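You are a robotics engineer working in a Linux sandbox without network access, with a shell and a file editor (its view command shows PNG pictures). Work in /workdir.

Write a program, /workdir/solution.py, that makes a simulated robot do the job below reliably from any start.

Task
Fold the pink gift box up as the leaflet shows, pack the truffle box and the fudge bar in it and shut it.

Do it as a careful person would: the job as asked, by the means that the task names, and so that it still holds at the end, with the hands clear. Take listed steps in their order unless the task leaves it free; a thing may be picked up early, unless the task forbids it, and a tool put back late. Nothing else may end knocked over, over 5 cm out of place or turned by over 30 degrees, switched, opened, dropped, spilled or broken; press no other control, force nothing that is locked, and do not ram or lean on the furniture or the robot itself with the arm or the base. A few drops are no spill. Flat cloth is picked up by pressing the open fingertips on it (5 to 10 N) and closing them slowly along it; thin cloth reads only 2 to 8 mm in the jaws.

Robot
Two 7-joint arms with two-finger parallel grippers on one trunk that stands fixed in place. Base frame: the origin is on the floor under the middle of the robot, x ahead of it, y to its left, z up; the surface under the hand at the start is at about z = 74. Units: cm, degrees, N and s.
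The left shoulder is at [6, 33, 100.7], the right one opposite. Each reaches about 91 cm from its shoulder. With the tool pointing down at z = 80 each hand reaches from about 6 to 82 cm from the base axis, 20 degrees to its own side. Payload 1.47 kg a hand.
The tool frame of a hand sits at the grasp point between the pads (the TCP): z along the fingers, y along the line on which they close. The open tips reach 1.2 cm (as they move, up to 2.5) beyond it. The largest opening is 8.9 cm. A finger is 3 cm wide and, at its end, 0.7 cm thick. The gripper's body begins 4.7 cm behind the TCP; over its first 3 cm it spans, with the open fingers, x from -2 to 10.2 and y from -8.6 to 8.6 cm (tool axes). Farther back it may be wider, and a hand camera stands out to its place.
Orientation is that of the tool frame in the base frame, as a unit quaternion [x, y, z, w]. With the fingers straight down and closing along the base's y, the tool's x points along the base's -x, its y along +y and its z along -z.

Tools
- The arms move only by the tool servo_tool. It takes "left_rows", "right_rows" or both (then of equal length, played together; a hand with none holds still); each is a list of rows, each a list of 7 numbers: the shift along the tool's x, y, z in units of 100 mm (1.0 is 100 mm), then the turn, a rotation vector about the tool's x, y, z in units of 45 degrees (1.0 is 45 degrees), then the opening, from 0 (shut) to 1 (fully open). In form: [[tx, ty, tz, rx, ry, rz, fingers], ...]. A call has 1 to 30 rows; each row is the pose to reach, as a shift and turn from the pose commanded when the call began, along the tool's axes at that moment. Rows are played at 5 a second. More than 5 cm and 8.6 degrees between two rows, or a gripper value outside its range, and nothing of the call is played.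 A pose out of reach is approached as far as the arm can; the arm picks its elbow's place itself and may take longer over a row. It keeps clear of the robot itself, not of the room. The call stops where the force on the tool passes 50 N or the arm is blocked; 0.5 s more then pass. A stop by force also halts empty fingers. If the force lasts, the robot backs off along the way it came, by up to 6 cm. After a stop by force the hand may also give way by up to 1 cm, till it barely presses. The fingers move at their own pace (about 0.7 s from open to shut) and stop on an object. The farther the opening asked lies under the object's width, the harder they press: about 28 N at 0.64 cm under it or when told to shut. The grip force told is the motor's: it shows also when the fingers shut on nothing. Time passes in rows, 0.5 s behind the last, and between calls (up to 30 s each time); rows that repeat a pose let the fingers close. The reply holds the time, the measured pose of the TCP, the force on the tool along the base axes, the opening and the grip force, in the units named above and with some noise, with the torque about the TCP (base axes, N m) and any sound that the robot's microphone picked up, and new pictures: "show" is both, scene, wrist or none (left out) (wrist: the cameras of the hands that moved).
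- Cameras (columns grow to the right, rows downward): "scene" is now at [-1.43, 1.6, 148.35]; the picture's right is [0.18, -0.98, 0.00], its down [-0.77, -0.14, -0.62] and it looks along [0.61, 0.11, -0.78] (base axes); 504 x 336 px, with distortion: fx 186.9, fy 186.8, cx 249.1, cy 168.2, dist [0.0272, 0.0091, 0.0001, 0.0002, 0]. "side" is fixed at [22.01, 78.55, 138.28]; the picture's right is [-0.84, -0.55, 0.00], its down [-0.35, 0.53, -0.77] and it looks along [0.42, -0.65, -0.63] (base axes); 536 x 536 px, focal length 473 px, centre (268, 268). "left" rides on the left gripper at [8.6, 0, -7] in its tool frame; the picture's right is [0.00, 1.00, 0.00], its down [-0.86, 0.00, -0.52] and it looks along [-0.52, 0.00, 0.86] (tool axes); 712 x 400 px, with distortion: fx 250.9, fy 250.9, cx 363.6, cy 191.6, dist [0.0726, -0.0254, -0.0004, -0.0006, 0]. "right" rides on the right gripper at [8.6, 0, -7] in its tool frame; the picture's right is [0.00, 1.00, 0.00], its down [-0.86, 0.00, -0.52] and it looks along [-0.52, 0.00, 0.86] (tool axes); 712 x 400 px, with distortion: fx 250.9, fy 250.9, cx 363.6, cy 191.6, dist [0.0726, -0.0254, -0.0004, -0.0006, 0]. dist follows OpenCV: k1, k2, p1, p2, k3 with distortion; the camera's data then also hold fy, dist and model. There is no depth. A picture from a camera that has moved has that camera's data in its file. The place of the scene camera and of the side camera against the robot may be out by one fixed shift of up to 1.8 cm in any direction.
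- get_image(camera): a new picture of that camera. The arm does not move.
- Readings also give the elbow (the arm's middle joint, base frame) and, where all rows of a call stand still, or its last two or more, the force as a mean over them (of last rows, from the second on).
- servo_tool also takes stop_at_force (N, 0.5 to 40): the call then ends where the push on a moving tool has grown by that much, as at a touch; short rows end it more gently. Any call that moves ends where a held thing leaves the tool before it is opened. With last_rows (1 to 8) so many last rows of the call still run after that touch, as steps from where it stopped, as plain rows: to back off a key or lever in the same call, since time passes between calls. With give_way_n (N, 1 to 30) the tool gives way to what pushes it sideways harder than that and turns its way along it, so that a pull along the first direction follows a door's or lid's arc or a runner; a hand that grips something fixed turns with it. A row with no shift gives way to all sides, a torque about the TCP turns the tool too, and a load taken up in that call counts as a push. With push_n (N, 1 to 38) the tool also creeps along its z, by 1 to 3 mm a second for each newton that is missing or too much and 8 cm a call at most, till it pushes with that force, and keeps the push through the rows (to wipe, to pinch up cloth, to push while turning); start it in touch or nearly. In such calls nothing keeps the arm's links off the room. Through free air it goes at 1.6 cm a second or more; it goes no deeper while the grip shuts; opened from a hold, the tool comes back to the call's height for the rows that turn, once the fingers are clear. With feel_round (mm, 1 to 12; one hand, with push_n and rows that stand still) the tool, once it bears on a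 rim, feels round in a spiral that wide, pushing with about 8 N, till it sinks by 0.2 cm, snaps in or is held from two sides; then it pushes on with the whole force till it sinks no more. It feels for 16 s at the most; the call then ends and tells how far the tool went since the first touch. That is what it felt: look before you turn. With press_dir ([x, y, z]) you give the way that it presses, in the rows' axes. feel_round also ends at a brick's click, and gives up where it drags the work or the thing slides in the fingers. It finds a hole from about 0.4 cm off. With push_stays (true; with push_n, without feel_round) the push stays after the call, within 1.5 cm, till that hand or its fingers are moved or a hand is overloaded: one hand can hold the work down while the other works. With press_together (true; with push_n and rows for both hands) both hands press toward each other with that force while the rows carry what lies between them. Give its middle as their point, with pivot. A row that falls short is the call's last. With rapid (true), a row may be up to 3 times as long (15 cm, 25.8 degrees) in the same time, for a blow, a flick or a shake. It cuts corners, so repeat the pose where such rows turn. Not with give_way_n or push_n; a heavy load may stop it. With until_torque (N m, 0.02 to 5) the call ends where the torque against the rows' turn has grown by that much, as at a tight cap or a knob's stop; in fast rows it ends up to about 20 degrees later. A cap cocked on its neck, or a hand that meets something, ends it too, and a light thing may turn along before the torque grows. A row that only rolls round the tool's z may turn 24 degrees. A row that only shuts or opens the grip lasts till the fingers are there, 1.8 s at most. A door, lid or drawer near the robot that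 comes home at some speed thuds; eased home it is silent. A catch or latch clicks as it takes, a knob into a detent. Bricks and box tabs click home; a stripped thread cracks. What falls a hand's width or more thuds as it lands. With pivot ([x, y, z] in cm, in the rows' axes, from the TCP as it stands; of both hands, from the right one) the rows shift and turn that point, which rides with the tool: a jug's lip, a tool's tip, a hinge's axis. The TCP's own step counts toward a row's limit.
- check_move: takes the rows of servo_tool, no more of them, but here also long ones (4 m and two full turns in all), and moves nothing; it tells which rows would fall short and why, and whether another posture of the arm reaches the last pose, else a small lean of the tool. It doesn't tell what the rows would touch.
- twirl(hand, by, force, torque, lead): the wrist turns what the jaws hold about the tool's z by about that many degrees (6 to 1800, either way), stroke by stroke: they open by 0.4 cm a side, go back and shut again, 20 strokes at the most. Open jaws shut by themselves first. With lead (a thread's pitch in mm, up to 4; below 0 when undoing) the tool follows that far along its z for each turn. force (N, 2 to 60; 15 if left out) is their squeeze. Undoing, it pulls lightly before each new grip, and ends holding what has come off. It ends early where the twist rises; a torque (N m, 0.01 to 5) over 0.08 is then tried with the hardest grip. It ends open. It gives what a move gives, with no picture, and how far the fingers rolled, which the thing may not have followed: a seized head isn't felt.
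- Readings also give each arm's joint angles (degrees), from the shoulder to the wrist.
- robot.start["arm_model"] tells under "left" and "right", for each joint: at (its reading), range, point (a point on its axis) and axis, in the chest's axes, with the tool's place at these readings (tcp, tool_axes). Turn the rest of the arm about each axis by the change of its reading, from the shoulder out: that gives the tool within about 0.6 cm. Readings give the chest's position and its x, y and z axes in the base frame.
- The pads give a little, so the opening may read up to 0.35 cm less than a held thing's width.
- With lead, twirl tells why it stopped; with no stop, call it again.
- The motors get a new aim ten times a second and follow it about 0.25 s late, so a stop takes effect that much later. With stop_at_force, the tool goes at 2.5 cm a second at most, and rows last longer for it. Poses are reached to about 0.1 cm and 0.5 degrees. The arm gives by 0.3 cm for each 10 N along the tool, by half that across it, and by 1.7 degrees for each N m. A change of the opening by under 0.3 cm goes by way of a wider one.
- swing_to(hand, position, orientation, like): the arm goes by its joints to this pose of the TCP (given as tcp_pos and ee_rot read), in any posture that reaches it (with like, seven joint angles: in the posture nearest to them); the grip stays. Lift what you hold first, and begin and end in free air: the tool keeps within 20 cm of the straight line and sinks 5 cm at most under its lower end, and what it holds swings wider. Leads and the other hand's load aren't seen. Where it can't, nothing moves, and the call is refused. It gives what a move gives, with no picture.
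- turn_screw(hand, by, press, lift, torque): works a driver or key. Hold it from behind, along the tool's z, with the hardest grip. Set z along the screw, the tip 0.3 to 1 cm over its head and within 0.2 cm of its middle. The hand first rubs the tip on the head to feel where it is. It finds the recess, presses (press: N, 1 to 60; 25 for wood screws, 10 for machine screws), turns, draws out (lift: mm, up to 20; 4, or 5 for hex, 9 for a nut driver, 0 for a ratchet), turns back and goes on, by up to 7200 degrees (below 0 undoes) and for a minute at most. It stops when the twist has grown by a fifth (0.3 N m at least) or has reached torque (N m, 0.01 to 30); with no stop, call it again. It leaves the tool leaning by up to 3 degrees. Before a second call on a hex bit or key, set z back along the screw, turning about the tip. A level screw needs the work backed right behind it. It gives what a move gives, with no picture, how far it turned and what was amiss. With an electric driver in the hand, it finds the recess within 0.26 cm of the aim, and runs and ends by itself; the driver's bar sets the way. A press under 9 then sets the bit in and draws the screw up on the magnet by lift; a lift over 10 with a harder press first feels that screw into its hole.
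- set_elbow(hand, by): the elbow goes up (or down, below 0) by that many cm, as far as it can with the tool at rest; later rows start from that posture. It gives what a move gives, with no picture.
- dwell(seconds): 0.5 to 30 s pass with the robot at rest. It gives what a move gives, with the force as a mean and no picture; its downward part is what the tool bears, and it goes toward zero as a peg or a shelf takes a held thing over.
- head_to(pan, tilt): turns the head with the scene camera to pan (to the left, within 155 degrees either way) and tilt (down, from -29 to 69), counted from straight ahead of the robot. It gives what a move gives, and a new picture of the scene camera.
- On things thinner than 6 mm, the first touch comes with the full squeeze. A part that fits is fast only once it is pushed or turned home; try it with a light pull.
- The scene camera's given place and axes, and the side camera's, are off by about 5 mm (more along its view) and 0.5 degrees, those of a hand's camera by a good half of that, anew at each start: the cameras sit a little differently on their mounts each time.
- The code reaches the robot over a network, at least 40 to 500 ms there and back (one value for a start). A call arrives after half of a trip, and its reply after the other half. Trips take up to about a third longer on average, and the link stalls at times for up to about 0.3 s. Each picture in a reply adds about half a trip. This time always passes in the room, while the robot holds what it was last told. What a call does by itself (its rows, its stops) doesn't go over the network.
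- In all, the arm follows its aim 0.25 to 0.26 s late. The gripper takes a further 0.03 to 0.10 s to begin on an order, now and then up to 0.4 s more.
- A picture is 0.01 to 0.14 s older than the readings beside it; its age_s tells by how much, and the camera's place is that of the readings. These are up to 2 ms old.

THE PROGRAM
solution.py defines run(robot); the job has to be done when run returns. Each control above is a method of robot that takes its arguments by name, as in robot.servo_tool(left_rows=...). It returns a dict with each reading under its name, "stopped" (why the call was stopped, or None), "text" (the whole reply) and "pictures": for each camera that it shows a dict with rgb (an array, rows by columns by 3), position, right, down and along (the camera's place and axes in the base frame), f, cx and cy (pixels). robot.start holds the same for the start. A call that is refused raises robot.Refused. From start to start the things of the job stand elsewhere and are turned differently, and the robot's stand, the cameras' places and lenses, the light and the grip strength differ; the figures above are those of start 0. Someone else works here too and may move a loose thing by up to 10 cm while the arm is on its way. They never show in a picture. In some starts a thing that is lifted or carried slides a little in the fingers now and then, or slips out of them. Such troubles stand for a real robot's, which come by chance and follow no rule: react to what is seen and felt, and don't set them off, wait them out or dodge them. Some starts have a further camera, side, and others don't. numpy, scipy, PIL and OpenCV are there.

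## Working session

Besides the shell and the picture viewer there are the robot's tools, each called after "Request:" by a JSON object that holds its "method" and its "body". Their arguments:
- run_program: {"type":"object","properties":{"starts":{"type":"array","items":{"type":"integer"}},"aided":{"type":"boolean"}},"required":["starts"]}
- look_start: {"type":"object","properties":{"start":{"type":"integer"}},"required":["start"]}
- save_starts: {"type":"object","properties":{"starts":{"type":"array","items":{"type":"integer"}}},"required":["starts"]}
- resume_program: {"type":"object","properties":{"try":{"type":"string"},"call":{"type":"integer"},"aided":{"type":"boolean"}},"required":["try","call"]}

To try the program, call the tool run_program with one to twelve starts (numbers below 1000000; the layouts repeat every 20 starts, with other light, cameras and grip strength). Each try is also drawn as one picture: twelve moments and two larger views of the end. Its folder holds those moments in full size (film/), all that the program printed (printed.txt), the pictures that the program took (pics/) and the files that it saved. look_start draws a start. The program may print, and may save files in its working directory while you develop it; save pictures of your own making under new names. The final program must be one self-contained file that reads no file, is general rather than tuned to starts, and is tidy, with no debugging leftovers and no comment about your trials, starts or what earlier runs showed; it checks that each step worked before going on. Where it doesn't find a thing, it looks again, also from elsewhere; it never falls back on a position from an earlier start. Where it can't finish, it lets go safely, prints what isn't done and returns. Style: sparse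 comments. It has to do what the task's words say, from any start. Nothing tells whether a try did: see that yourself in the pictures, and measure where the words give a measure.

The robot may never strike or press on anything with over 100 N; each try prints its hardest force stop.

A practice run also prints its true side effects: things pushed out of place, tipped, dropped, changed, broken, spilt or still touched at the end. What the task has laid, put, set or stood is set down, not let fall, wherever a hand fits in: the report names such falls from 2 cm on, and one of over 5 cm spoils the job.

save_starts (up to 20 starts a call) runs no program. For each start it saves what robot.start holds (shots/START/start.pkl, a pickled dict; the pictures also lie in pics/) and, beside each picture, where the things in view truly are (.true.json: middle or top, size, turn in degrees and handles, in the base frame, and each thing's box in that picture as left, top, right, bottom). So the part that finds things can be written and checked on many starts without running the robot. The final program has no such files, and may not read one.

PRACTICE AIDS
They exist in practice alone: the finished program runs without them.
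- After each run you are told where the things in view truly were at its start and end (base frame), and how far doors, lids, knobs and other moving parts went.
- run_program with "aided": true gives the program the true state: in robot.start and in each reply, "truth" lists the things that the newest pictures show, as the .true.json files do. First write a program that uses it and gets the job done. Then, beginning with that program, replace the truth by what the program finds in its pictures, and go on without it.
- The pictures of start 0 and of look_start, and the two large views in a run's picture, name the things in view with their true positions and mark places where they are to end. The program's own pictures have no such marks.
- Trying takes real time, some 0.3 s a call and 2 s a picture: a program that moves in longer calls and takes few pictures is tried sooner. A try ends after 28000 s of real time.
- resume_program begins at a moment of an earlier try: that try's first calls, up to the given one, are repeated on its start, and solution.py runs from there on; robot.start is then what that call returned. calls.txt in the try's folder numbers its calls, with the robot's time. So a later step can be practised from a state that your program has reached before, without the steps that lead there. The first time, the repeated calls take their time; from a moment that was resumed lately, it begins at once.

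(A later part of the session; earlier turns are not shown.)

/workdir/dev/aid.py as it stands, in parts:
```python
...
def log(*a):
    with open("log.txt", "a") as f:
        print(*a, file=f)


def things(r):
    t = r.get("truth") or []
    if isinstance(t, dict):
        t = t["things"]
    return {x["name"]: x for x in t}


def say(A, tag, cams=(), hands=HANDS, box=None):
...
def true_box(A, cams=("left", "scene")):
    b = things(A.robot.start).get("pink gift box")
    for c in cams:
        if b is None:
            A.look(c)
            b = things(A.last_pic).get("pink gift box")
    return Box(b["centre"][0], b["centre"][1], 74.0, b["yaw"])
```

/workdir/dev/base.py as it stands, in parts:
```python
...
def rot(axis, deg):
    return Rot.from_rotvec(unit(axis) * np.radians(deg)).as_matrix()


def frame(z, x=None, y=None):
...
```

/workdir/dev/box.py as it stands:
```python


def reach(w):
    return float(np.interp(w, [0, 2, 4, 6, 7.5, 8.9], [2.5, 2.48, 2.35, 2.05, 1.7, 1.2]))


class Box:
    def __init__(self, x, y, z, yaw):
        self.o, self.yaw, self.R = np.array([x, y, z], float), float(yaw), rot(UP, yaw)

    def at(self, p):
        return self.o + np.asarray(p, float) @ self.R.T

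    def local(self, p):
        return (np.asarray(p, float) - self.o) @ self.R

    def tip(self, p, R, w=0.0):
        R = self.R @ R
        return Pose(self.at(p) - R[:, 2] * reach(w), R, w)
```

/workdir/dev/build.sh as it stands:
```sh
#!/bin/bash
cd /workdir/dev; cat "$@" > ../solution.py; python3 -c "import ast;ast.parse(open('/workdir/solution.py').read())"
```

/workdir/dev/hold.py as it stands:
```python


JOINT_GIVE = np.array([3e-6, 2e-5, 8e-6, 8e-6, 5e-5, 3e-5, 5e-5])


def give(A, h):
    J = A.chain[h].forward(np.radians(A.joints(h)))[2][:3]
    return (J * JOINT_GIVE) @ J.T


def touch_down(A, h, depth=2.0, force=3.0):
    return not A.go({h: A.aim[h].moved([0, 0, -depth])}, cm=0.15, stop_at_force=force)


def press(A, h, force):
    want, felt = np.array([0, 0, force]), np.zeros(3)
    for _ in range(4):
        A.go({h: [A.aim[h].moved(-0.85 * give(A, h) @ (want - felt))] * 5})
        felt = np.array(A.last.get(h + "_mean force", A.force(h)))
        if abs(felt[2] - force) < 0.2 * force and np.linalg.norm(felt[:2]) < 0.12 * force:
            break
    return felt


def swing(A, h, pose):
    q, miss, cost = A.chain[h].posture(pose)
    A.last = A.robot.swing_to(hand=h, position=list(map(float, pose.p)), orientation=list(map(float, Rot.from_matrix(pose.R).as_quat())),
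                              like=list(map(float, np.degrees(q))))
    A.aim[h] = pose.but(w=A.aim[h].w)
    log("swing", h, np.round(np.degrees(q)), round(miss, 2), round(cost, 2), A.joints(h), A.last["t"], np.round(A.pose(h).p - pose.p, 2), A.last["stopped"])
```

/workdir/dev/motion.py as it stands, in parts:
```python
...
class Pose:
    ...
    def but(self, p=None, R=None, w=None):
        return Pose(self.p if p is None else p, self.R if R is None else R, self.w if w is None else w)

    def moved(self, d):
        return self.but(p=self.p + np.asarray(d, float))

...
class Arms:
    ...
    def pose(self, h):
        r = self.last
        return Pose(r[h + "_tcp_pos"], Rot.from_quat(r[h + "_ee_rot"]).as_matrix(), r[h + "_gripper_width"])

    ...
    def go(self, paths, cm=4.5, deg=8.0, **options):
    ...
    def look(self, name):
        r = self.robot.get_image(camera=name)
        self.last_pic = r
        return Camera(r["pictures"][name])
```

Request:
{"method": "run_program", "body": {"starts": [7], "aided": true}}

```text
start 7: the program ran to its end; ended at 103 s after 44 calls; force stops 1, the hardest at 50 N; side effects: gift is still touched; picture: runs/010_start7/film.png
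truly, at the start (base frame, cm): pink gift box middle [48.2, 17.1, 74.1], turned -87.0 degrees; truffle box middle [61.8, -11.3, 76.1], turned 131.0 degrees; pink gift box inside top [48.6, 17.2, 74.3], turned -87.0 degrees; fudge bar middle [54.0, -19.0, 76.1], turned 138.0 degrees; pink gift box left front ear middle [37.7, 30.0, 74.1], turned to -0.0 degrees (shut 90.0, open 0.0); pink gift box left outer wall middle [47.4, 31.1, 74.1], turned to 0.0 degrees (shut 90.0, open 0.0); pink gift box right inner wall middle [49.5, -3.7, 74.1], turned to 0.0 degrees (shut 90.0, open 0.0); pink gift box left wall top middle [47.2, 34.6, 74.1], turned to 0.0 degrees (shut 90.0, open 0.0); marble slab middle [57.9, -15.2, 74.6], turned 135.0 degrees; pink gift box front wall middle [38.4, 16.6, 74.1], turned to 0.0 degrees (shut 90.0, open 0.0); pink gift box left inner wall middle [47.0, 38.0, 74.1], turned to 0.0 degrees (shut 90.0, open 0.0); pink gift box right wall top middle [49.3, -0.3, 74.1], turned to 0.0 degrees (shut 90.0, open 0.0); pink gift box left back ear middle [57.1, 31.2, 74.1], turned to 0.0 degrees (shut 90.0, open 0.0); pink gift box right front ear middle [39.4, 3.1, 74.1], turned to -0.0 degrees (shut 90.0, open 0.0); pink gift box right outer wall middle [49.0, 3.2, 74.1], turned to 0.0 degrees (shut 90.0, open 0.0); pink gift box back wall middle [58.0, 17.7, 74.1], turned to -0.0 degrees (shut 90.0, open 0.0)
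truly, at the end (base frame, cm): pink gift box middle [48.6, 17.1, 74.1], turned -87.0 degrees; truffle box middle [61.8, -11.3, 76.1], turned 131.0 degrees; pink gift box inside top [49.0, 17.1, 74.3], turned -87.0 degrees; fudge bar middle [54.0, -19.0, 76.1], turned 138.0 degrees; pink gift box back wall middle [58.4, 17.6, 74.1], turned to 0.0 degrees (shut 90.0, open 0.0); pink gift box front wall middle [38.8, 16.7, 74.2], turned to 0.1 degrees (shut 90.0, open 0.0); pink gift box right outer wall middle [49.2, 3.1, 74.2], turned to 0.3 degrees (shut 90.0, open 0.0); pink gift box left front ear middle [38.3, 30.2, 74.2], turned to 0.1 degrees (shut 90.0, open 0.0); pink gift box right back ear middle [58.8, 4.1, 74.2], turned to 0.0 degrees (shut 90.0, open 0.0); pink gift box left outer wall middle [47.9, 31.1, 74.2], turned to 0.1 degrees (shut 90.0, open 0.0); pink gift box right wall top middle [49.4, -0.3, 74.2], turned to -0.0 degrees (shut 90.0, open 0.0); pink gift box left back ear middle [57.6, 31.0, 74.2], turned to 0.2 degrees (shut 90.0, open 0.0); pink gift box lid middle [68.0, 18.0, 74.1], turned to -0.0 degrees (shut 90.0, open 0.0); pink gift box right front ear middle [39.5, 3.2, 74.2], turned to 0.0 degrees (shut 90.0, open 0.0); pink gift box left wall top middle [47.8, 34.6, 74.2], turned to -0.0 degrees (shut 90.0, open 0.0); pink gift box right inner wall middle [49.5, -3.8, 74.2], turned to -0.0 degrees (shut 90.0, open 0.0)
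truly, parts that move: pink gift box left front ear turns from 90 (shut) to 0 (open) degrees: -0 at the start, -0 to 0.2 on the way, 0.1 at the end; pink gift box left outer wall turns from 90 (shut) to 0 (open) degrees: 0 at the start, 0 to 0.1 on the way, 0.1 at the end; pink gift box right inner wall turns from 90 (shut) to 0 (open) degrees: 0 at the start, 0 to 0 on the way, -0 at the end; pink gift box left wall top turns from 90 (shut) to 0 (open) degrees: 0 at the start, 0 to 0 on the way, -0 at the end; pink gift box front wall turns from 90 (shut) to 0 (open) degrees: 0 at the start, 0 to 0.1 on the way, 0.1 at the end; pink gift box left inner wall turns from 90 (shut) to 0 (open) degrees: 0 at the start, 0 to 0 on the way, 0 at the end; pink gift box right wall top turns from 90 (shut) to 0 (open) degrees: 0 at the start, 0 to 0 on the way, -0 at the end; pink gift box left back ear turns from 90 (shut) to 0 (open) degrees: 0 at the start, 0 to 0.3 on the way, 0.2 at the end
```

```bash
/workdir/dev/lg
```

```text
== 010_start7/
swing left [  34.  -34.   -5.  148.   -3.   66. -146.] 0.0 0.11 [  35.9  -33.9   -6.7  147.6   -4.2   66.3 -145. ] 1.2 [-0.03  0.02 -0.01] None
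swing right [ 36.  25.   6.  94.  36.  44. -75.] 0.0 0.09 [ 36.   25.    5.5  94.3  36.5  44.2 -75.3] 3.5 [-0.    0.05 -0.03] None
z0 -0.060000000000002274 [  38.1   -4.5  -10.5  163.4   -1.7   21.1 -148. ]
[ 2.15  2.55 25.2 ] [ 29.8  43.5  16.4  98.5  48.2  22.5 -96.5]
push [-18.02, -1.65, 11.09] |  l tip[-2.62, -14.38, -0.06] f[1.0, -17.5, 10.6] r tip[-0.21, 2.88, 1.07] f[-2.4, 3.6, 24.4] |  box[48.3, 17.1, 74.1] y-87.0 t0 
12 None |  l tip[-2.57, -14.28, -0.06] f[0.9, -0.9, 0.7] r tip[-0.11, 2.98, 1.13] f[0.5, -0.4, 1.8] |  box[48.6, 17.1, 74.1] y-87.0 t0 stopped in row 2 (right hand): the force on the tool passed 
20 [0.11, 0.12, -0.14] |  l tip[-2.61, -13.21, 1.88] f[-0.2, 0.8, -0.1] r tip[-0.16, 2.98, 1.12] f[0.9, -0.1, 1.4] |  box[48.6, 17.1, 74.1] y-87.0 t0 
30 [0.15, -0.06, -0.07] |  l tip[-2.58, -12.88, 2.64] f[0.4, -0.6, -0.5] r tip[-0.16, 2.98, 1.12] f[0.8, -0.1, 1.0] |  box[48.6, 17.1, 74.1] y-87.0 t0 
40 [-0.06, 0.02, -0.04] |  l tip[-2.56, -12.24, 3.37] f[0.1, -0.9, -0.8] r tip[-0.17, 2.99, 1.12] f[0.5, 0.2, 1.3] |  box[48.6, 17.1, 74.1] y-87.0 t0 
push -9.5 [-0.05, 0.24, 0.0] |  |  box[48.6, 17.1, 74.1] y-87.0 t0 
push -13.0 [-0.05, 0.11, 0.07] |  |  box[48.6, 17.1, 74.1] y-87.0 t0 
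push -8.0 [0.07, 0.35, -0.1] |  |  box[48.6, 17.1, 74.1] y-87.0 t0 
push -13.0 [0.0, 0.14, 0.02] |  |  box[48.6, 17.1, 74.1] y-87.0 t0 
push -6.7 [-0.09, 0.04, -0.06] |  |  box[48.6, 17.1, 74.1] y-87.0 t0 
push -13.0 [-0.24, 0.11, -0.15] |  |  box[48.6, 17.1, 74.1] y-87.0 t0 
push -5.5 [0.02, 0.04, 0.0] |  |  box[48.6, 17.1, 74.1] y-87.0 t0 
push -13.0 [0.09, -0.1, 0.1] |  |  box[48.6, 17.1, 74.1] y-87.0 t0 
push -4.5 [-0.19, 0.0, -0.02] |  |  box[48.6, 17.1, 74.1] y-87.0 t0 
push -13.0 [-0.01, 0.18, -0.14] |  |  box[48.6, 17.1, 74.1] y-87.0 t0 
push -3.3 [0.22, -0.25, 0.29] |  |  box[48.6, 17.1, 74.1] y-87.0 t0 
push -13.0 [-0.05, -0.01, 0.16] |  |  box[48.6, 17.1, 74.1] y-87.0 t0 
later |  l tip[-2.61, -14.57, 3.63] f[-0.8, -0.1, 0.8] r tip[-0.17, 2.99, 1.12] f[0.2, 0.4, 2.0] |  box[48.6, 17.1, 74.1] y-87.0 t0 
```

```bash
cd /workdir/dev
cat > e4.py <<'E'


def run(robot):
    A = Arms(robot)
    B = true_box(A)
    RH = frame([-0.57, 0, -0.82], x=[-1, 0, 0])
    swing(A, "right", B.tip([1, 4, 20], RH))
    A.go({"right": B.tip([1, 4, 1.8], RH)})
    for name, RL, w, off in (("side", frame([0, 0, -1], x=[0, -1, 0]), 0, [0, -1.5, 0]),
                             ("outer", frame([0, 0, -1], x=[-1, 0, 0]), 0, [0, -0.7, 0]),
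                             ("pad", rot([1, 0, 0], 4) @ frame([0, 0, -1], x=[-1, 0, 0]), 8.9, [0, 4.43, 0.36])):
        def pad(v, z, u=-3.2):
            return B.tip(np.array([u, v, z]) + off, RL, w)
        A.go({"left": A.aim["left"].moved([0, 0, 10])})
        swing(A, "left", pad(-14, 20))
        A.go({"left": pad(-14, 0.8)})
        touch_down(A, "left")
        z0 = 0.8 + A.pose("left").p[2] - pad(-14, 0.8).p[2]
        A.go({"left": pad(-14, z0 + 0.1)})
        A.go({"right": B.tip([1, 4, 1.6], RH)})
        touch_down(A, "right")
        log(name, z0, press(A, "right", 20))
        for over in (0.5, 0.75):
            B = true_box_now(A, B)
            def arc(a, over, dz=0.0):
                r = np.radians(a)
                return pad(-12.95 + over + 6.3 * (1 - np.cos(r)), z0 + dz + 6.3 * np.sin(r))
            A.go({"left": [arc(0, -.3, 0.1), arc(0, 0, 0.05), arc(0, over / 2, .05)] + [arc(0, over, .08)] * 5})
            say(A, "push %s" % A.last.get("left_mean force"), [], ["left"], box=B)
            for top in (6, 10, 14, 14):
                A.go({"left": [arc(top, over)] * 6}, cm=0.2)
                say(A, "%d %s" % (top, A.last.get("left_mean force")), ["left"], ["left"], box=B)
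            A.go({"left": [arc(14, -1), arc(0, -1, .3)]})
            say(A, "back", ["left"], ["right"], box=B)


def true_box_now(A, B):
    A.look("right")
    b = things(A.last_pic).get("pink gift box")
    return Box(b["centre"][0], b["centre"][1], 74.0, b["yaw"]) if b else B
E
./build.sh base.py kin.py motion.py box.py hold.py aid.py e4.py
```

```text
(no output)
```

Request:
{"method": "run_program", "body": {"starts": [7], "aided": true}}

```text
start 7: the program ran to its end; ended at 123 s after 99 calls; force stops 0; side effects: gift is still touched; picture: runs/011_start7/film.png
truly, at the start (base frame, cm): pink gift box middle [48.2, 17.1, 74.1], turned -87.0 degrees; truffle box middle [61.8, -11.3, 76.1], turned 131.0 degrees; pink gift box inside top [48.6, 17.2, 74.3], turned -87.0 degrees; fudge bar middle [54.0, -19.0, 76.1], turned 138.0 degrees; pink gift box left front ear middle [37.7, 30.0, 74.1], turned to -0.0 degrees (shut 90.0, open 0.0); pink gift box left outer wall middle [47.4, 31.1, 74.1], turned to 0.0 degrees (shut 90.0, open 0.0); pink gift box right inner wall middle [49.5, -3.7, 74.1], turned to 0.0 degrees (shut 90.0, open 0.0); pink gift box left wall top middle [47.2, 34.6, 74.1], turned to 0.0 degrees (shut 90.0, open 0.0); marble slab middle [57.9, -15.2, 74.6], turned 135.0 degrees; pink gift box front wall middle [38.4, 16.6, 74.1], turned to 0.0 degrees (shut 90.0, open 0.0); pink gift box left inner wall middle [47.0, 38.0, 74.1], turned to 0.0 degrees (shut 90.0, open 0.0); pink gift box right wall top middle [49.3, -0.3, 74.1], turned to 0.0 degrees (shut 90.0, open 0.0); pink gift box left back ear middle [57.1, 31.2, 74.1], turned to 0.0 degrees (shut 90.0, open 0.0); pink gift box right front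 ear middle [39.4, 3.1, 74.1], turned to -0.0 degrees (shut 90.0, open 0.0); pink gift box right outer wall middle [49.0, 3.2, 74.1], turned to 0.0 degrees (shut 90.0, open 0.0); pink gift box back wall middle [58.0, 17.7, 74.1], turned to -0.0 degrees (shut 90.0, open 0.0)
truly, at the end (base frame, cm): pink gift box middle [48.6, 17.2, 74.1], turned -88.0 degrees; truffle box middle [61.8, -11.3, 76.1], turned 131.0 degrees; pink gift box inside top [49.0, 17.2, 74.3], turned -88.0 degrees; fudge bar middle [54.0, -19.0, 76.1], turned 138.0 degrees; pink gift box front wall middle [38.9, 16.9, 74.2], turned to -0.0 degrees (shut 90.0, open 0.0); pink gift box back wall middle [58.4, 17.4, 74.1], turned to 0.0 degrees (shut 90.0, open 0.0); pink gift box left front ear middle [38.6, 30.4, 74.2], turned to 0.0 degrees (shut 90.0, open 0.0); pink gift box right back ear middle [58.7, 3.9, 74.2], turned to 0.0 degrees (shut 90.0, open 0.0); pink gift box right outer wall middle [49.0, 3.2, 74.2], turned to 0.2 degrees (shut 90.0, open 0.0); pink gift box left outer wall middle [48.2, 31.1, 74.2], turned to 0.0 degrees (shut 90.0, open 0.0); pink gift box lid middle [68.1, 17.7, 74.2], turned to -0.0 degrees (shut 90.0, open 0.0); pink gift box right wall top middle [49.1, -0.3, 74.2], turned to -0.0 degrees (shut 90.0, open 0.0); pink gift box left back ear middle [57.9, 30.9, 74.2], turned to 0.0 degrees (shut 90.0, open 0.0); pink gift box right front ear middle [39.3, 3.4, 74.2], turned to 0.0 degrees (shut 90.0, open 0.0); pink gift box left wall top middle [48.1, 34.6, 74.2], turned to -0.0 degrees (shut 90.0, open 0.0); pink gift box right lid wing middle [68.6, 5.6, 74.2], turned to 0.0 degrees (shut 90.0, open 0.0)
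truly, parts that move: pink gift box left front ear turns from 90 (shut) to 0 (open) degrees: -0 at the start, -0 to -0 on the way, 0 at the end; pink gift box left outer wall turns from 90 (shut) to 0 (open) degrees: 0 at the start, 0 to 0 on the way, 0 at the end; pink gift box right inner wall turns from 90 (shut) to 0 (open) degrees: 0 at the start, 0 to 0 on the way, -0 at the end; pink gift box left wall top turns from 90 (shut) to 0 (open) degrees: 0 at the start, 0 to 0 on the way, -0 at the end; pink gift box front wall turns from 90 (shut) to 0 (open) degrees: 0 at the start, 0 to 10.4 on the way, -0 at the end; pink gift box left inner wall turns from 90 (shut) to 0 (open) degrees: 0 at the start, 0 to 0 on the way, 0 at the end; pink gift box right wall top turns from 90 (shut) to 0 (open) degrees: 0 at the start, 0 to 0 on the way, -0 at the end; pink gift box left back ear turns from 90 (shut) to 0 (open) degrees: 0 at the start, 0 to 0 on the way, 0 at the end
```

```bash
/workdir/dev/lg | grep -v swing | sed -E 's/ f\[[^]]*\] \|/ |/; s/ y-87.0 t0//'
```

```text
== 011_start7/
side -0.060000000000002274 [ 1.54  1.4  17.33]
push [-8.5, -1.89, 3.75] |  l tip[-3.18, -14.39, -0.04] |  
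6 [-5.69, -1.2, -1.18] |  l tip[-3.2, -14.35, 0.37] | F=4 box[48.3, 17.2, 74.1] 
10 [-6.62, 0.33, -1.5] |  l tip[-3.24, -14.31, 0.72] | F=7 box[48.3, 17.2, 74.1] 
14 [-6.36, 0.16, -2.03] |  l tip[-3.21, -14.23, 1.24] | F=9 box[48.3, 17.2, 74.2] 
14 [-6.52, 0.33, -1.85] |  l tip[-3.21, -14.23, 1.24] | F=9 box[48.3, 17.2, 74.2] 
back |  r tip[1.01, 3.93, 1.06] |  box[48.3, 17.2, 74.1] 
push [-11.29, 0.16, 5.65] |  l tip[-3.23, -14.24, -0.05] |  
6 [-8.89, 2.09, -0.89] |  l tip[-3.25, -14.22, 0.27] | F=3 box[48.5, 17.1, 74.1] y-88.0 t0 
10 [-7.31, 0.06, -1.71] |  l tip[-3.3, -14.13, 0.78] | F=8 box[48.5, 17.2, 74.1] y-88.0 t0 
14 [-7.48, 0.39, -2.1] |  l tip[-3.36, -14.03, 1.14] | F=10 box[48.6, 17.2, 74.2] y-88.0 t0 
14 [-7.41, 0.51, -2.2] |  l tip[-3.36, -14.02, 1.15] | F=10 box[48.6, 17.2, 74.2] y-88.0 t0 
back |  r tip[1.2, 3.94, 1.07] |  box[48.6, 17.2, 74.1] y-88.0 t0 
outer -0.060000000000002274 [ 1.6   0.88 16.59]
push [-2.76, 0.33, 4.51] |  l tip[-3.19, -13.26, 0.19] |  
6 [0.06, 0.17, -0.04] |  l tip[-3.21, -13.15, 0.61] |  box[48.5, 17.2, 74.1] y-88.0 t0 
10 [0.23, -0.06, -0.09] |  l tip[-3.09, -13.11, 1.04] |  box[48.5, 17.2, 74.1] y-88.0 t0 
14 [0.2, -0.07, -0.16] |  l tip[-3.1, -12.98, 1.48] |  box[48.5, 17.2, 74.1] y-88.0 t0 
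14 [0.04, -0.13, 0.13] |  l tip[-3.1, -12.98, 1.49] |  box[48.5, 17.2, 74.1] y-88.0 t0 
back |  r tip[0.68, 4.58, 1.11] |  box[48.5, 17.2, 74.1] y-88.0 t0 
push [-8.08, 0.25, 2.01] |  l tip[-3.23, -13.4, -0.06] |  
6 [-5.9, -0.37, -1.16] |  l tip[-3.25, -13.37, 0.43] | F=4 box[48.6, 17.2, 74.1] y-88.0 t0 
10 [-5.86, -0.4, -1.83] |  l tip[-3.31, -13.27, 0.88] | F=8 box[48.7, 17.2, 74.2] y-88.0 t0 
14 [-6.61, 0.62, -1.91] |  l tip[-3.3, -13.24, 1.18] | F=8 B=1 box[48.7, 17.2, 74.2] y-88.0 t1 
14 [-6.42, 0.84, -1.64] |  l tip[-3.3, -13.23, 1.18] | F=8 B=1 box[48.7, 17.2, 74.2] y-88.0 t1 
back |  r tip[0.7, 4.63, 1.09] |  box[48.6, 17.2, 74.1] y-88.0 t0 
pad 0.012923139688197693 [ 0.8   0.47 18.67]
push [-0.83, 0.28, 2.27] |  l tip[-3.17, -7.99, 0.63] |  
6 [-0.12, -0.04, 0.06] |  l tip[-3.23, -7.98, 1.11] |  box[48.6, 17.2, 74.1] y-88.0 t0 
10 [0.03, 0.01, -0.01] |  l tip[-3.3, -8.03, 1.5] |  box[48.6, 17.2, 74.1] y-88.0 t0 
14 [-0.12, 0.02, -0.06] |  l tip[-3.17, -7.91, 2.0] |  box[48.6, 17.2, 74.1] y-88.0 t0 
14 [0.28, 0.07, 0.05] |  l tip[-3.17, -7.91, 2.0] |  box[48.6, 17.2, 74.1] y-88.0 t0 
back |  r tip[0.74, 4.75, 1.11] |  box[48.6, 17.2, 74.1] y-88.0 t0 
push [-1.77, -0.29, 3.71] |  l tip[-3.17, -7.82, 0.61] |  
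6 [-0.19, 0.08, -0.04] |  l tip[-3.29, -7.74, 1.05] |  box[48.6, 17.2, 74.1] y-88.0 t0 
10 [0.06, -0.25, -0.01] |  l tip[-3.29, -7.66, 1.52] |  box[48.6, 17.2, 74.1] y-88.0 t0 
14 [0.24, 0.14, -0.1] |  l tip[-3.27, -7.53, 1.92] |  box[48.6, 17.2, 74.1] y-88.0 t0 
14 [-0.01, 0.06, 0.16] |  l tip[-3.27, -7.53, 1.92] |  box[48.6, 17.2, 74.1] y-88.0 t0 
back |  r tip[0.74, 4.75, 1.11] |  box[48.6, 17.2, 74.1] y-88.0 t0 
```

```bash
cd /workdir/dev
cat > e4.py <<'E'


def run(robot):
    A = Arms(robot)
    B = true_box(A)
    RH = frame([-0.57, 0, -0.82], x=[-1, 0, 0])
    RL = frame([0, 0, -1], x=[0, -1, 0])
    def pad(v, z, u=-3.2):
        return B.tip([u, v - 1.5, z], RL)
    swing(A, "right", B.tip([2, -1, 20], RH))
    swing(A, "left", pad(-14, 20))
    A.go({"left": pad(-14, 0.8), "right": B.tip([2, -1, 1.8], RH)})
    touch_down(A, "left")
    z0 = 0.8 + A.pose("left").p[2] - pad(-14, 0.8).p[2]
    A.go({"left": pad(-14, z0 + 0.1)})
    touch_down(A, "right")
    log(z0, press(A, "right", 21))
    def arc(a, over, dz=0.0):
        r = np.radians(a)
        return pad(-12.95 + over + 6.3 * (1 - np.cos(r)), z0 + dz + 6.3 * np.sin(r))
    over = 0.55
    A.go({"left": [arc(0, -.3, 0.1), arc(0, 0, 0.05), arc(0, over / 2, .05), arc(0, over, .08)]})
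    for top, o in ((10, .6), (15, .65), (20, .7), (25, .75), (30, .8), (35, .8), (42, .8)):
        A.go({"left": [arc(top, o)] * 6}, cm=0.2)
        say(A, "%d %s" % (top, A.last.get("left_mean force")), ["left"], ["left"], box=B)
    A.go({"left": [pad(-13.5, 3.6)] * 6}, cm=0.3)
    say(A, "back", ["left"], ["left"], box=B)
    A.go({"right": [B.tip([2, -1, 2], RH), B.tip([7, -1, 1.8], RH)]})
    touch_down(A, "right")
    log(z0, press(A, "right", 18))
    for v in (-10.5, -9.5, -8, -6.7, -5.5, -4.5, -3.5):
        A.go({"left": [pad(v, 2.9, -5)] * 8}, cm=0.5)
        say(A, "push %.1f %s" % (v, A.last.get("left_mean force")), ["left"], [], box=B)
        A.go({"left": [pad(-14, 2.9, -5)] * 3}, cm=1)
        say(A, "free", ["left"], [], box=B)
    A.last = robot.dwell(seconds=20)
    say(A, "later", ["left", "side"], box=B)
    A.go({"left": pad(-14, 20), "right": B.tip([12, -1, 20], RH)})
    for w in (0, 8.9):
        for cam in ([0, -1, 0], [1, 0, 0]):
            swing(A, "left", Pose([45, 25, 92], frame([0, 0, -1], x=cam), w))
            A.go({"left": [A.aim["left"].but(w=w)] * 5})
            if w == 0 and cam[1]:
                swing(A, "right", Pose([45, -2, 100], frame([0, 0.86, 0.52], x=[0, 0, 1]), 8.9).moved([0, -5, -3]))
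                A.go({"right": [A.aim["right"].but(w=8.9)] * 5})
            A.look("right")
            log("photo", A.last["left_tcp_pos"], A.last["left_ee_rot"])
E
./build.sh base.py kin.py motion.py box.py hold.py aid.py e4.py
```

```text
(no output)
```

Request:
{"method": "run_program", "body": {"starts": [7], "aided": true}}

```text
start 7: the program crashed; ended at 130 s after 68 calls; force stops 0; side effects: none; picture: runs/012_start7/film.png
truly, at the start (base frame, cm): pink gift box middle [48.2, 17.1, 74.1], turned -87.0 degrees; truffle box middle [61.8, -11.3, 76.1], turned 131.0 degrees; pink gift box inside top [48.6, 17.2, 74.3], turned -87.0 degrees; fudge bar middle [54.0, -19.0, 76.1], turned 138.0 degrees; pink gift box left front ear middle [37.7, 30.0, 74.1], turned to -0.0 degrees (shut 90.0, open 0.0); pink gift box left outer wall middle [47.4, 31.1, 74.1], turned to 0.0 degrees (shut 90.0, open 0.0); pink gift box right inner wall middle [49.5, -3.7, 74.1], turned to 0.0 degrees (shut 90.0, open 0.0); pink gift box left wall top middle [47.2, 34.6, 74.1], turned to 0.0 degrees (shut 90.0, open 0.0); marble slab middle [57.9, -15.2, 74.6], turned 135.0 degrees; pink gift box front wall middle [38.4, 16.6, 74.1], turned to 0.0 degrees (shut 90.0, open 0.0); pink gift box left inner wall middle [47.0, 38.0, 74.1], turned to 0.0 degrees (shut 90.0, open 0.0); pink gift box right wall top middle [49.3, -0.3, 74.1], turned to 0.0 degrees (shut 90.0, open 0.0); pink gift box left back ear middle [57.1, 31.2, 74.1], turned to 0.0 degrees (shut 90.0, open 0.0); pink gift box right front ear middle [39.4, 3.1, 74.1], turned to -0.0 degrees (shut 90.0, open 0.0); pink gift box right outer wall middle [49.0, 3.2, 74.1], turned to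 0.0 degrees (shut 90.0, open 0.0); pink gift box back wall middle [58.0, 17.7, 74.1], turned to -0.0 degrees (shut 90.0, open 0.0)
truly, at the end (base frame, cm): pink gift box middle [48.2, 16.9, 74.2], turned -88.0 degrees; truffle box middle [61.8, -11.3, 76.1], turned 131.0 degrees; pink gift box inside top [48.6, 16.9, 74.3], turned -88.0 degrees; fudge bar middle [54.0, -19.0, 76.1], turned 138.0 degrees; pink gift box left outer wall middle [47.6, 30.9, 74.2], turned to 0.0 degrees (shut 90.0, open 0.0); pink gift box left front ear middle [38.0, 29.9, 74.2], turned to -0.0 degrees (shut 90.0, open 0.0); pink gift box left wall top middle [47.5, 34.3, 74.2], turned to -0.0 degrees (shut 90.0, open 0.0); pink gift box front wall middle [38.4, 16.5, 74.2], turned to 0.2 degrees (shut 90.0, open 0.0); pink gift box left inner wall middle [47.3, 37.8, 74.2], turned to -0.0 degrees (shut 90.0, open 0.0); pink gift box right outer wall middle [48.8, 2.9, 74.2], turned to 0.0 degrees (shut 90.0, open 0.0); pink gift box left back ear middle [57.3, 30.8, 74.2], turned to -0.0 degrees (shut 90.0, open 0.0); pink gift box right wall top middle [49.0, -0.6, 74.2], turned to -0.0 degrees (shut 90.0, open 0.0); pink gift box right inner wall middle [49.1, -4.0, 74.2], turned to -0.0 degrees (shut 90.0, open 0.0); pink gift box back wall middle [58.0, 17.3, 74.2], turned to -0.0 degrees (shut 90.0, open 0.0); pink gift box right front ear middle [39.1, 3.0, 74.2], turned to 0.0 degrees (shut 90.0, open 0.0); pink gift box right back ear middle [58.5, 3.8, 74.2], turned to 0.0 degrees (shut 90.0, open 0.0)
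truly, parts that move: pink gift box left front ear turns from 90 (shut) to 0 (open) degrees: -0 at the start, -0 to -0 on the way, -0 at the end; pink gift box left outer wall turns from 90 (shut) to 0 (open) degrees: 0 at the start, 0 to 0 on the way, 0 at the end; pink gift box right inner wall turns from 90 (shut) to 0 (open) degrees: 0 at the start, 0 to 0 on the way, -0 at the end; pink gift box left wall top turns from 90 (shut) to 0 (open) degrees: 0 at the start, 0 to 0 on the way, -0 at the end; pink gift box front wall turns from 90 (shut) to 0 (open) degrees: 0 at the start, 0 to 6.7 on the way, 0.2 at the end; pink gift box left inner wall turns from 90 (shut) to 0 (open) degrees: 0 at the start, 0 to 0 on the way, -0 at the end; pink gift box right wall top turns from 90 (shut) to 0 (open) degrees: 0 at the start, 0 to 0 on the way, -0 at the end; pink gift box left back ear turns from 90 (shut) to 0 (open) degrees: 0 at the start, 0 to 0 on the way, -0 at the end
Traceback (most recent call last):
  File "solution.py", line 345, in run
    swing(A, "right", Pose([45, -2, 100], frame([0, 0.86, 0.52], x=[0, 0, 1]), 8.9).moved([0, -5, -3]))
    ~~~~~^^^^^^^^^^^^^^^^^^^^^^^^^^^^^^^^^^^^^^^^^^^^^^^^^^^^^^^^^^^^^^^^^^^^^^^^^^^^^^^^^^^^^^^^^^^^^^
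  File "solution.py", line 247, in swing
    A.last = A.robot.swing_to(hand=h, position=list(map(float, pose.p)), orientation=list(map(float, Rot.from_matrix(pose.R).as_quat())),
             ~~~~~~~~~~~~~~~~^^^^^^^^^^^^^^^^^^^^^^^^^^^^^^^^^^^^^^^^^^^^^^^^^^^^^^^^^^^^^^^^^^^^^^^^^^^^^^^^^^^^^^^^^^^^^^^^^^^^^^^^^^^^
Refused: it found no way there; nothing moved
```

```bash
/workdir/dev/lg | grep -v swing | sed -E 's/ f\[[^]]*\] \|/ |/; s/ y-87.0 t0//'
```

```text
== 012_start7/
-0.06999999999999318 [ 2.37  3.58 18.51]
10 [-6.53, 0.1, -1.79] |  l tip[-3.32, -14.16, 0.72] | F=7 box[48.4, 17.1, 74.1] 
15 [-0.28, 0.12, 0.06] |  l tip[-3.2, -13.52, 1.56] |  box[48.4, 17.1, 74.1] y-88.0 t0 
20 [-0.04, 0.03, 0.19] |  l tip[-3.22, -13.3, 2.08] |  box[48.4, 17.1, 74.1] y-88.0 t0 
25 [0.1, -0.02, -0.08] |  l tip[-3.23, -13.01, 2.55] |  box[48.4, 17.1, 74.1] y-88.0 t0 
30 [0.01, 0.17, -0.04] |  l tip[-3.22, -12.7, 3.06] |  box[48.4, 17.1, 74.1] y-88.0 t0 
35 [-0.08, 0.11, 0.17] |  l tip[-3.15, -12.45, 3.49] |  box[48.4, 17.1, 74.1] y-88.0 t0 
42 [-0.04, 0.04, -0.09] |  l tip[-3.25, -11.98, 4.12] |  box[48.4, 17.1, 74.1] y-88.0 t0 
back |  l tip[-3.19, -14.86, 3.59] |  box[48.4, 17.1, 74.1] y-88.0 t0 
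-0.06999999999999318 [ 1.25  1.91 16.88]
push -10.5 [0.03, 0.16, 0.0] |  |  box[48.3, 17.0, 74.1] 
free |  |  box[48.3, 17.0, 74.1] 
push -9.5 [0.13, 0.06, 0.18] |  |  box[48.3, 17.0, 74.1] 
free |  |  box[48.3, 17.0, 74.1] 
push -8.0 [0.13, 0.19, 0.03] |  |  box[48.3, 17.0, 74.1] 
free |  |  box[48.3, 17.0, 74.1] 
push -6.7 [0.05, 0.09, 0.03] |  |  box[48.3, 17.0, 74.1] 
free |  |  box[48.3, 17.0, 74.1] 
push -5.5 [0.01, 0.15, -0.02] |  |  box[48.3, 17.0, 74.1] 
free |  |  box[48.3, 17.0, 74.1] 
push -4.5 [0.07, -0.11, -0.04] |  |  box[48.3, 17.0, 74.1] 
free |  |  box[48.3, 17.0, 74.1] 
push -3.5 [0.05, 0.08, -0.08] |  |  box[48.3, 17.0, 74.1] 
free |  |  box[48.3, 17.0, 74.1] 
later |  l tip[-4.98, -15.33, 2.91] f[0.1, -0.6, 0.1] r tip[7.16, -1.06, 1.08] |  box[48.3, 17.0, 74.1] 
```

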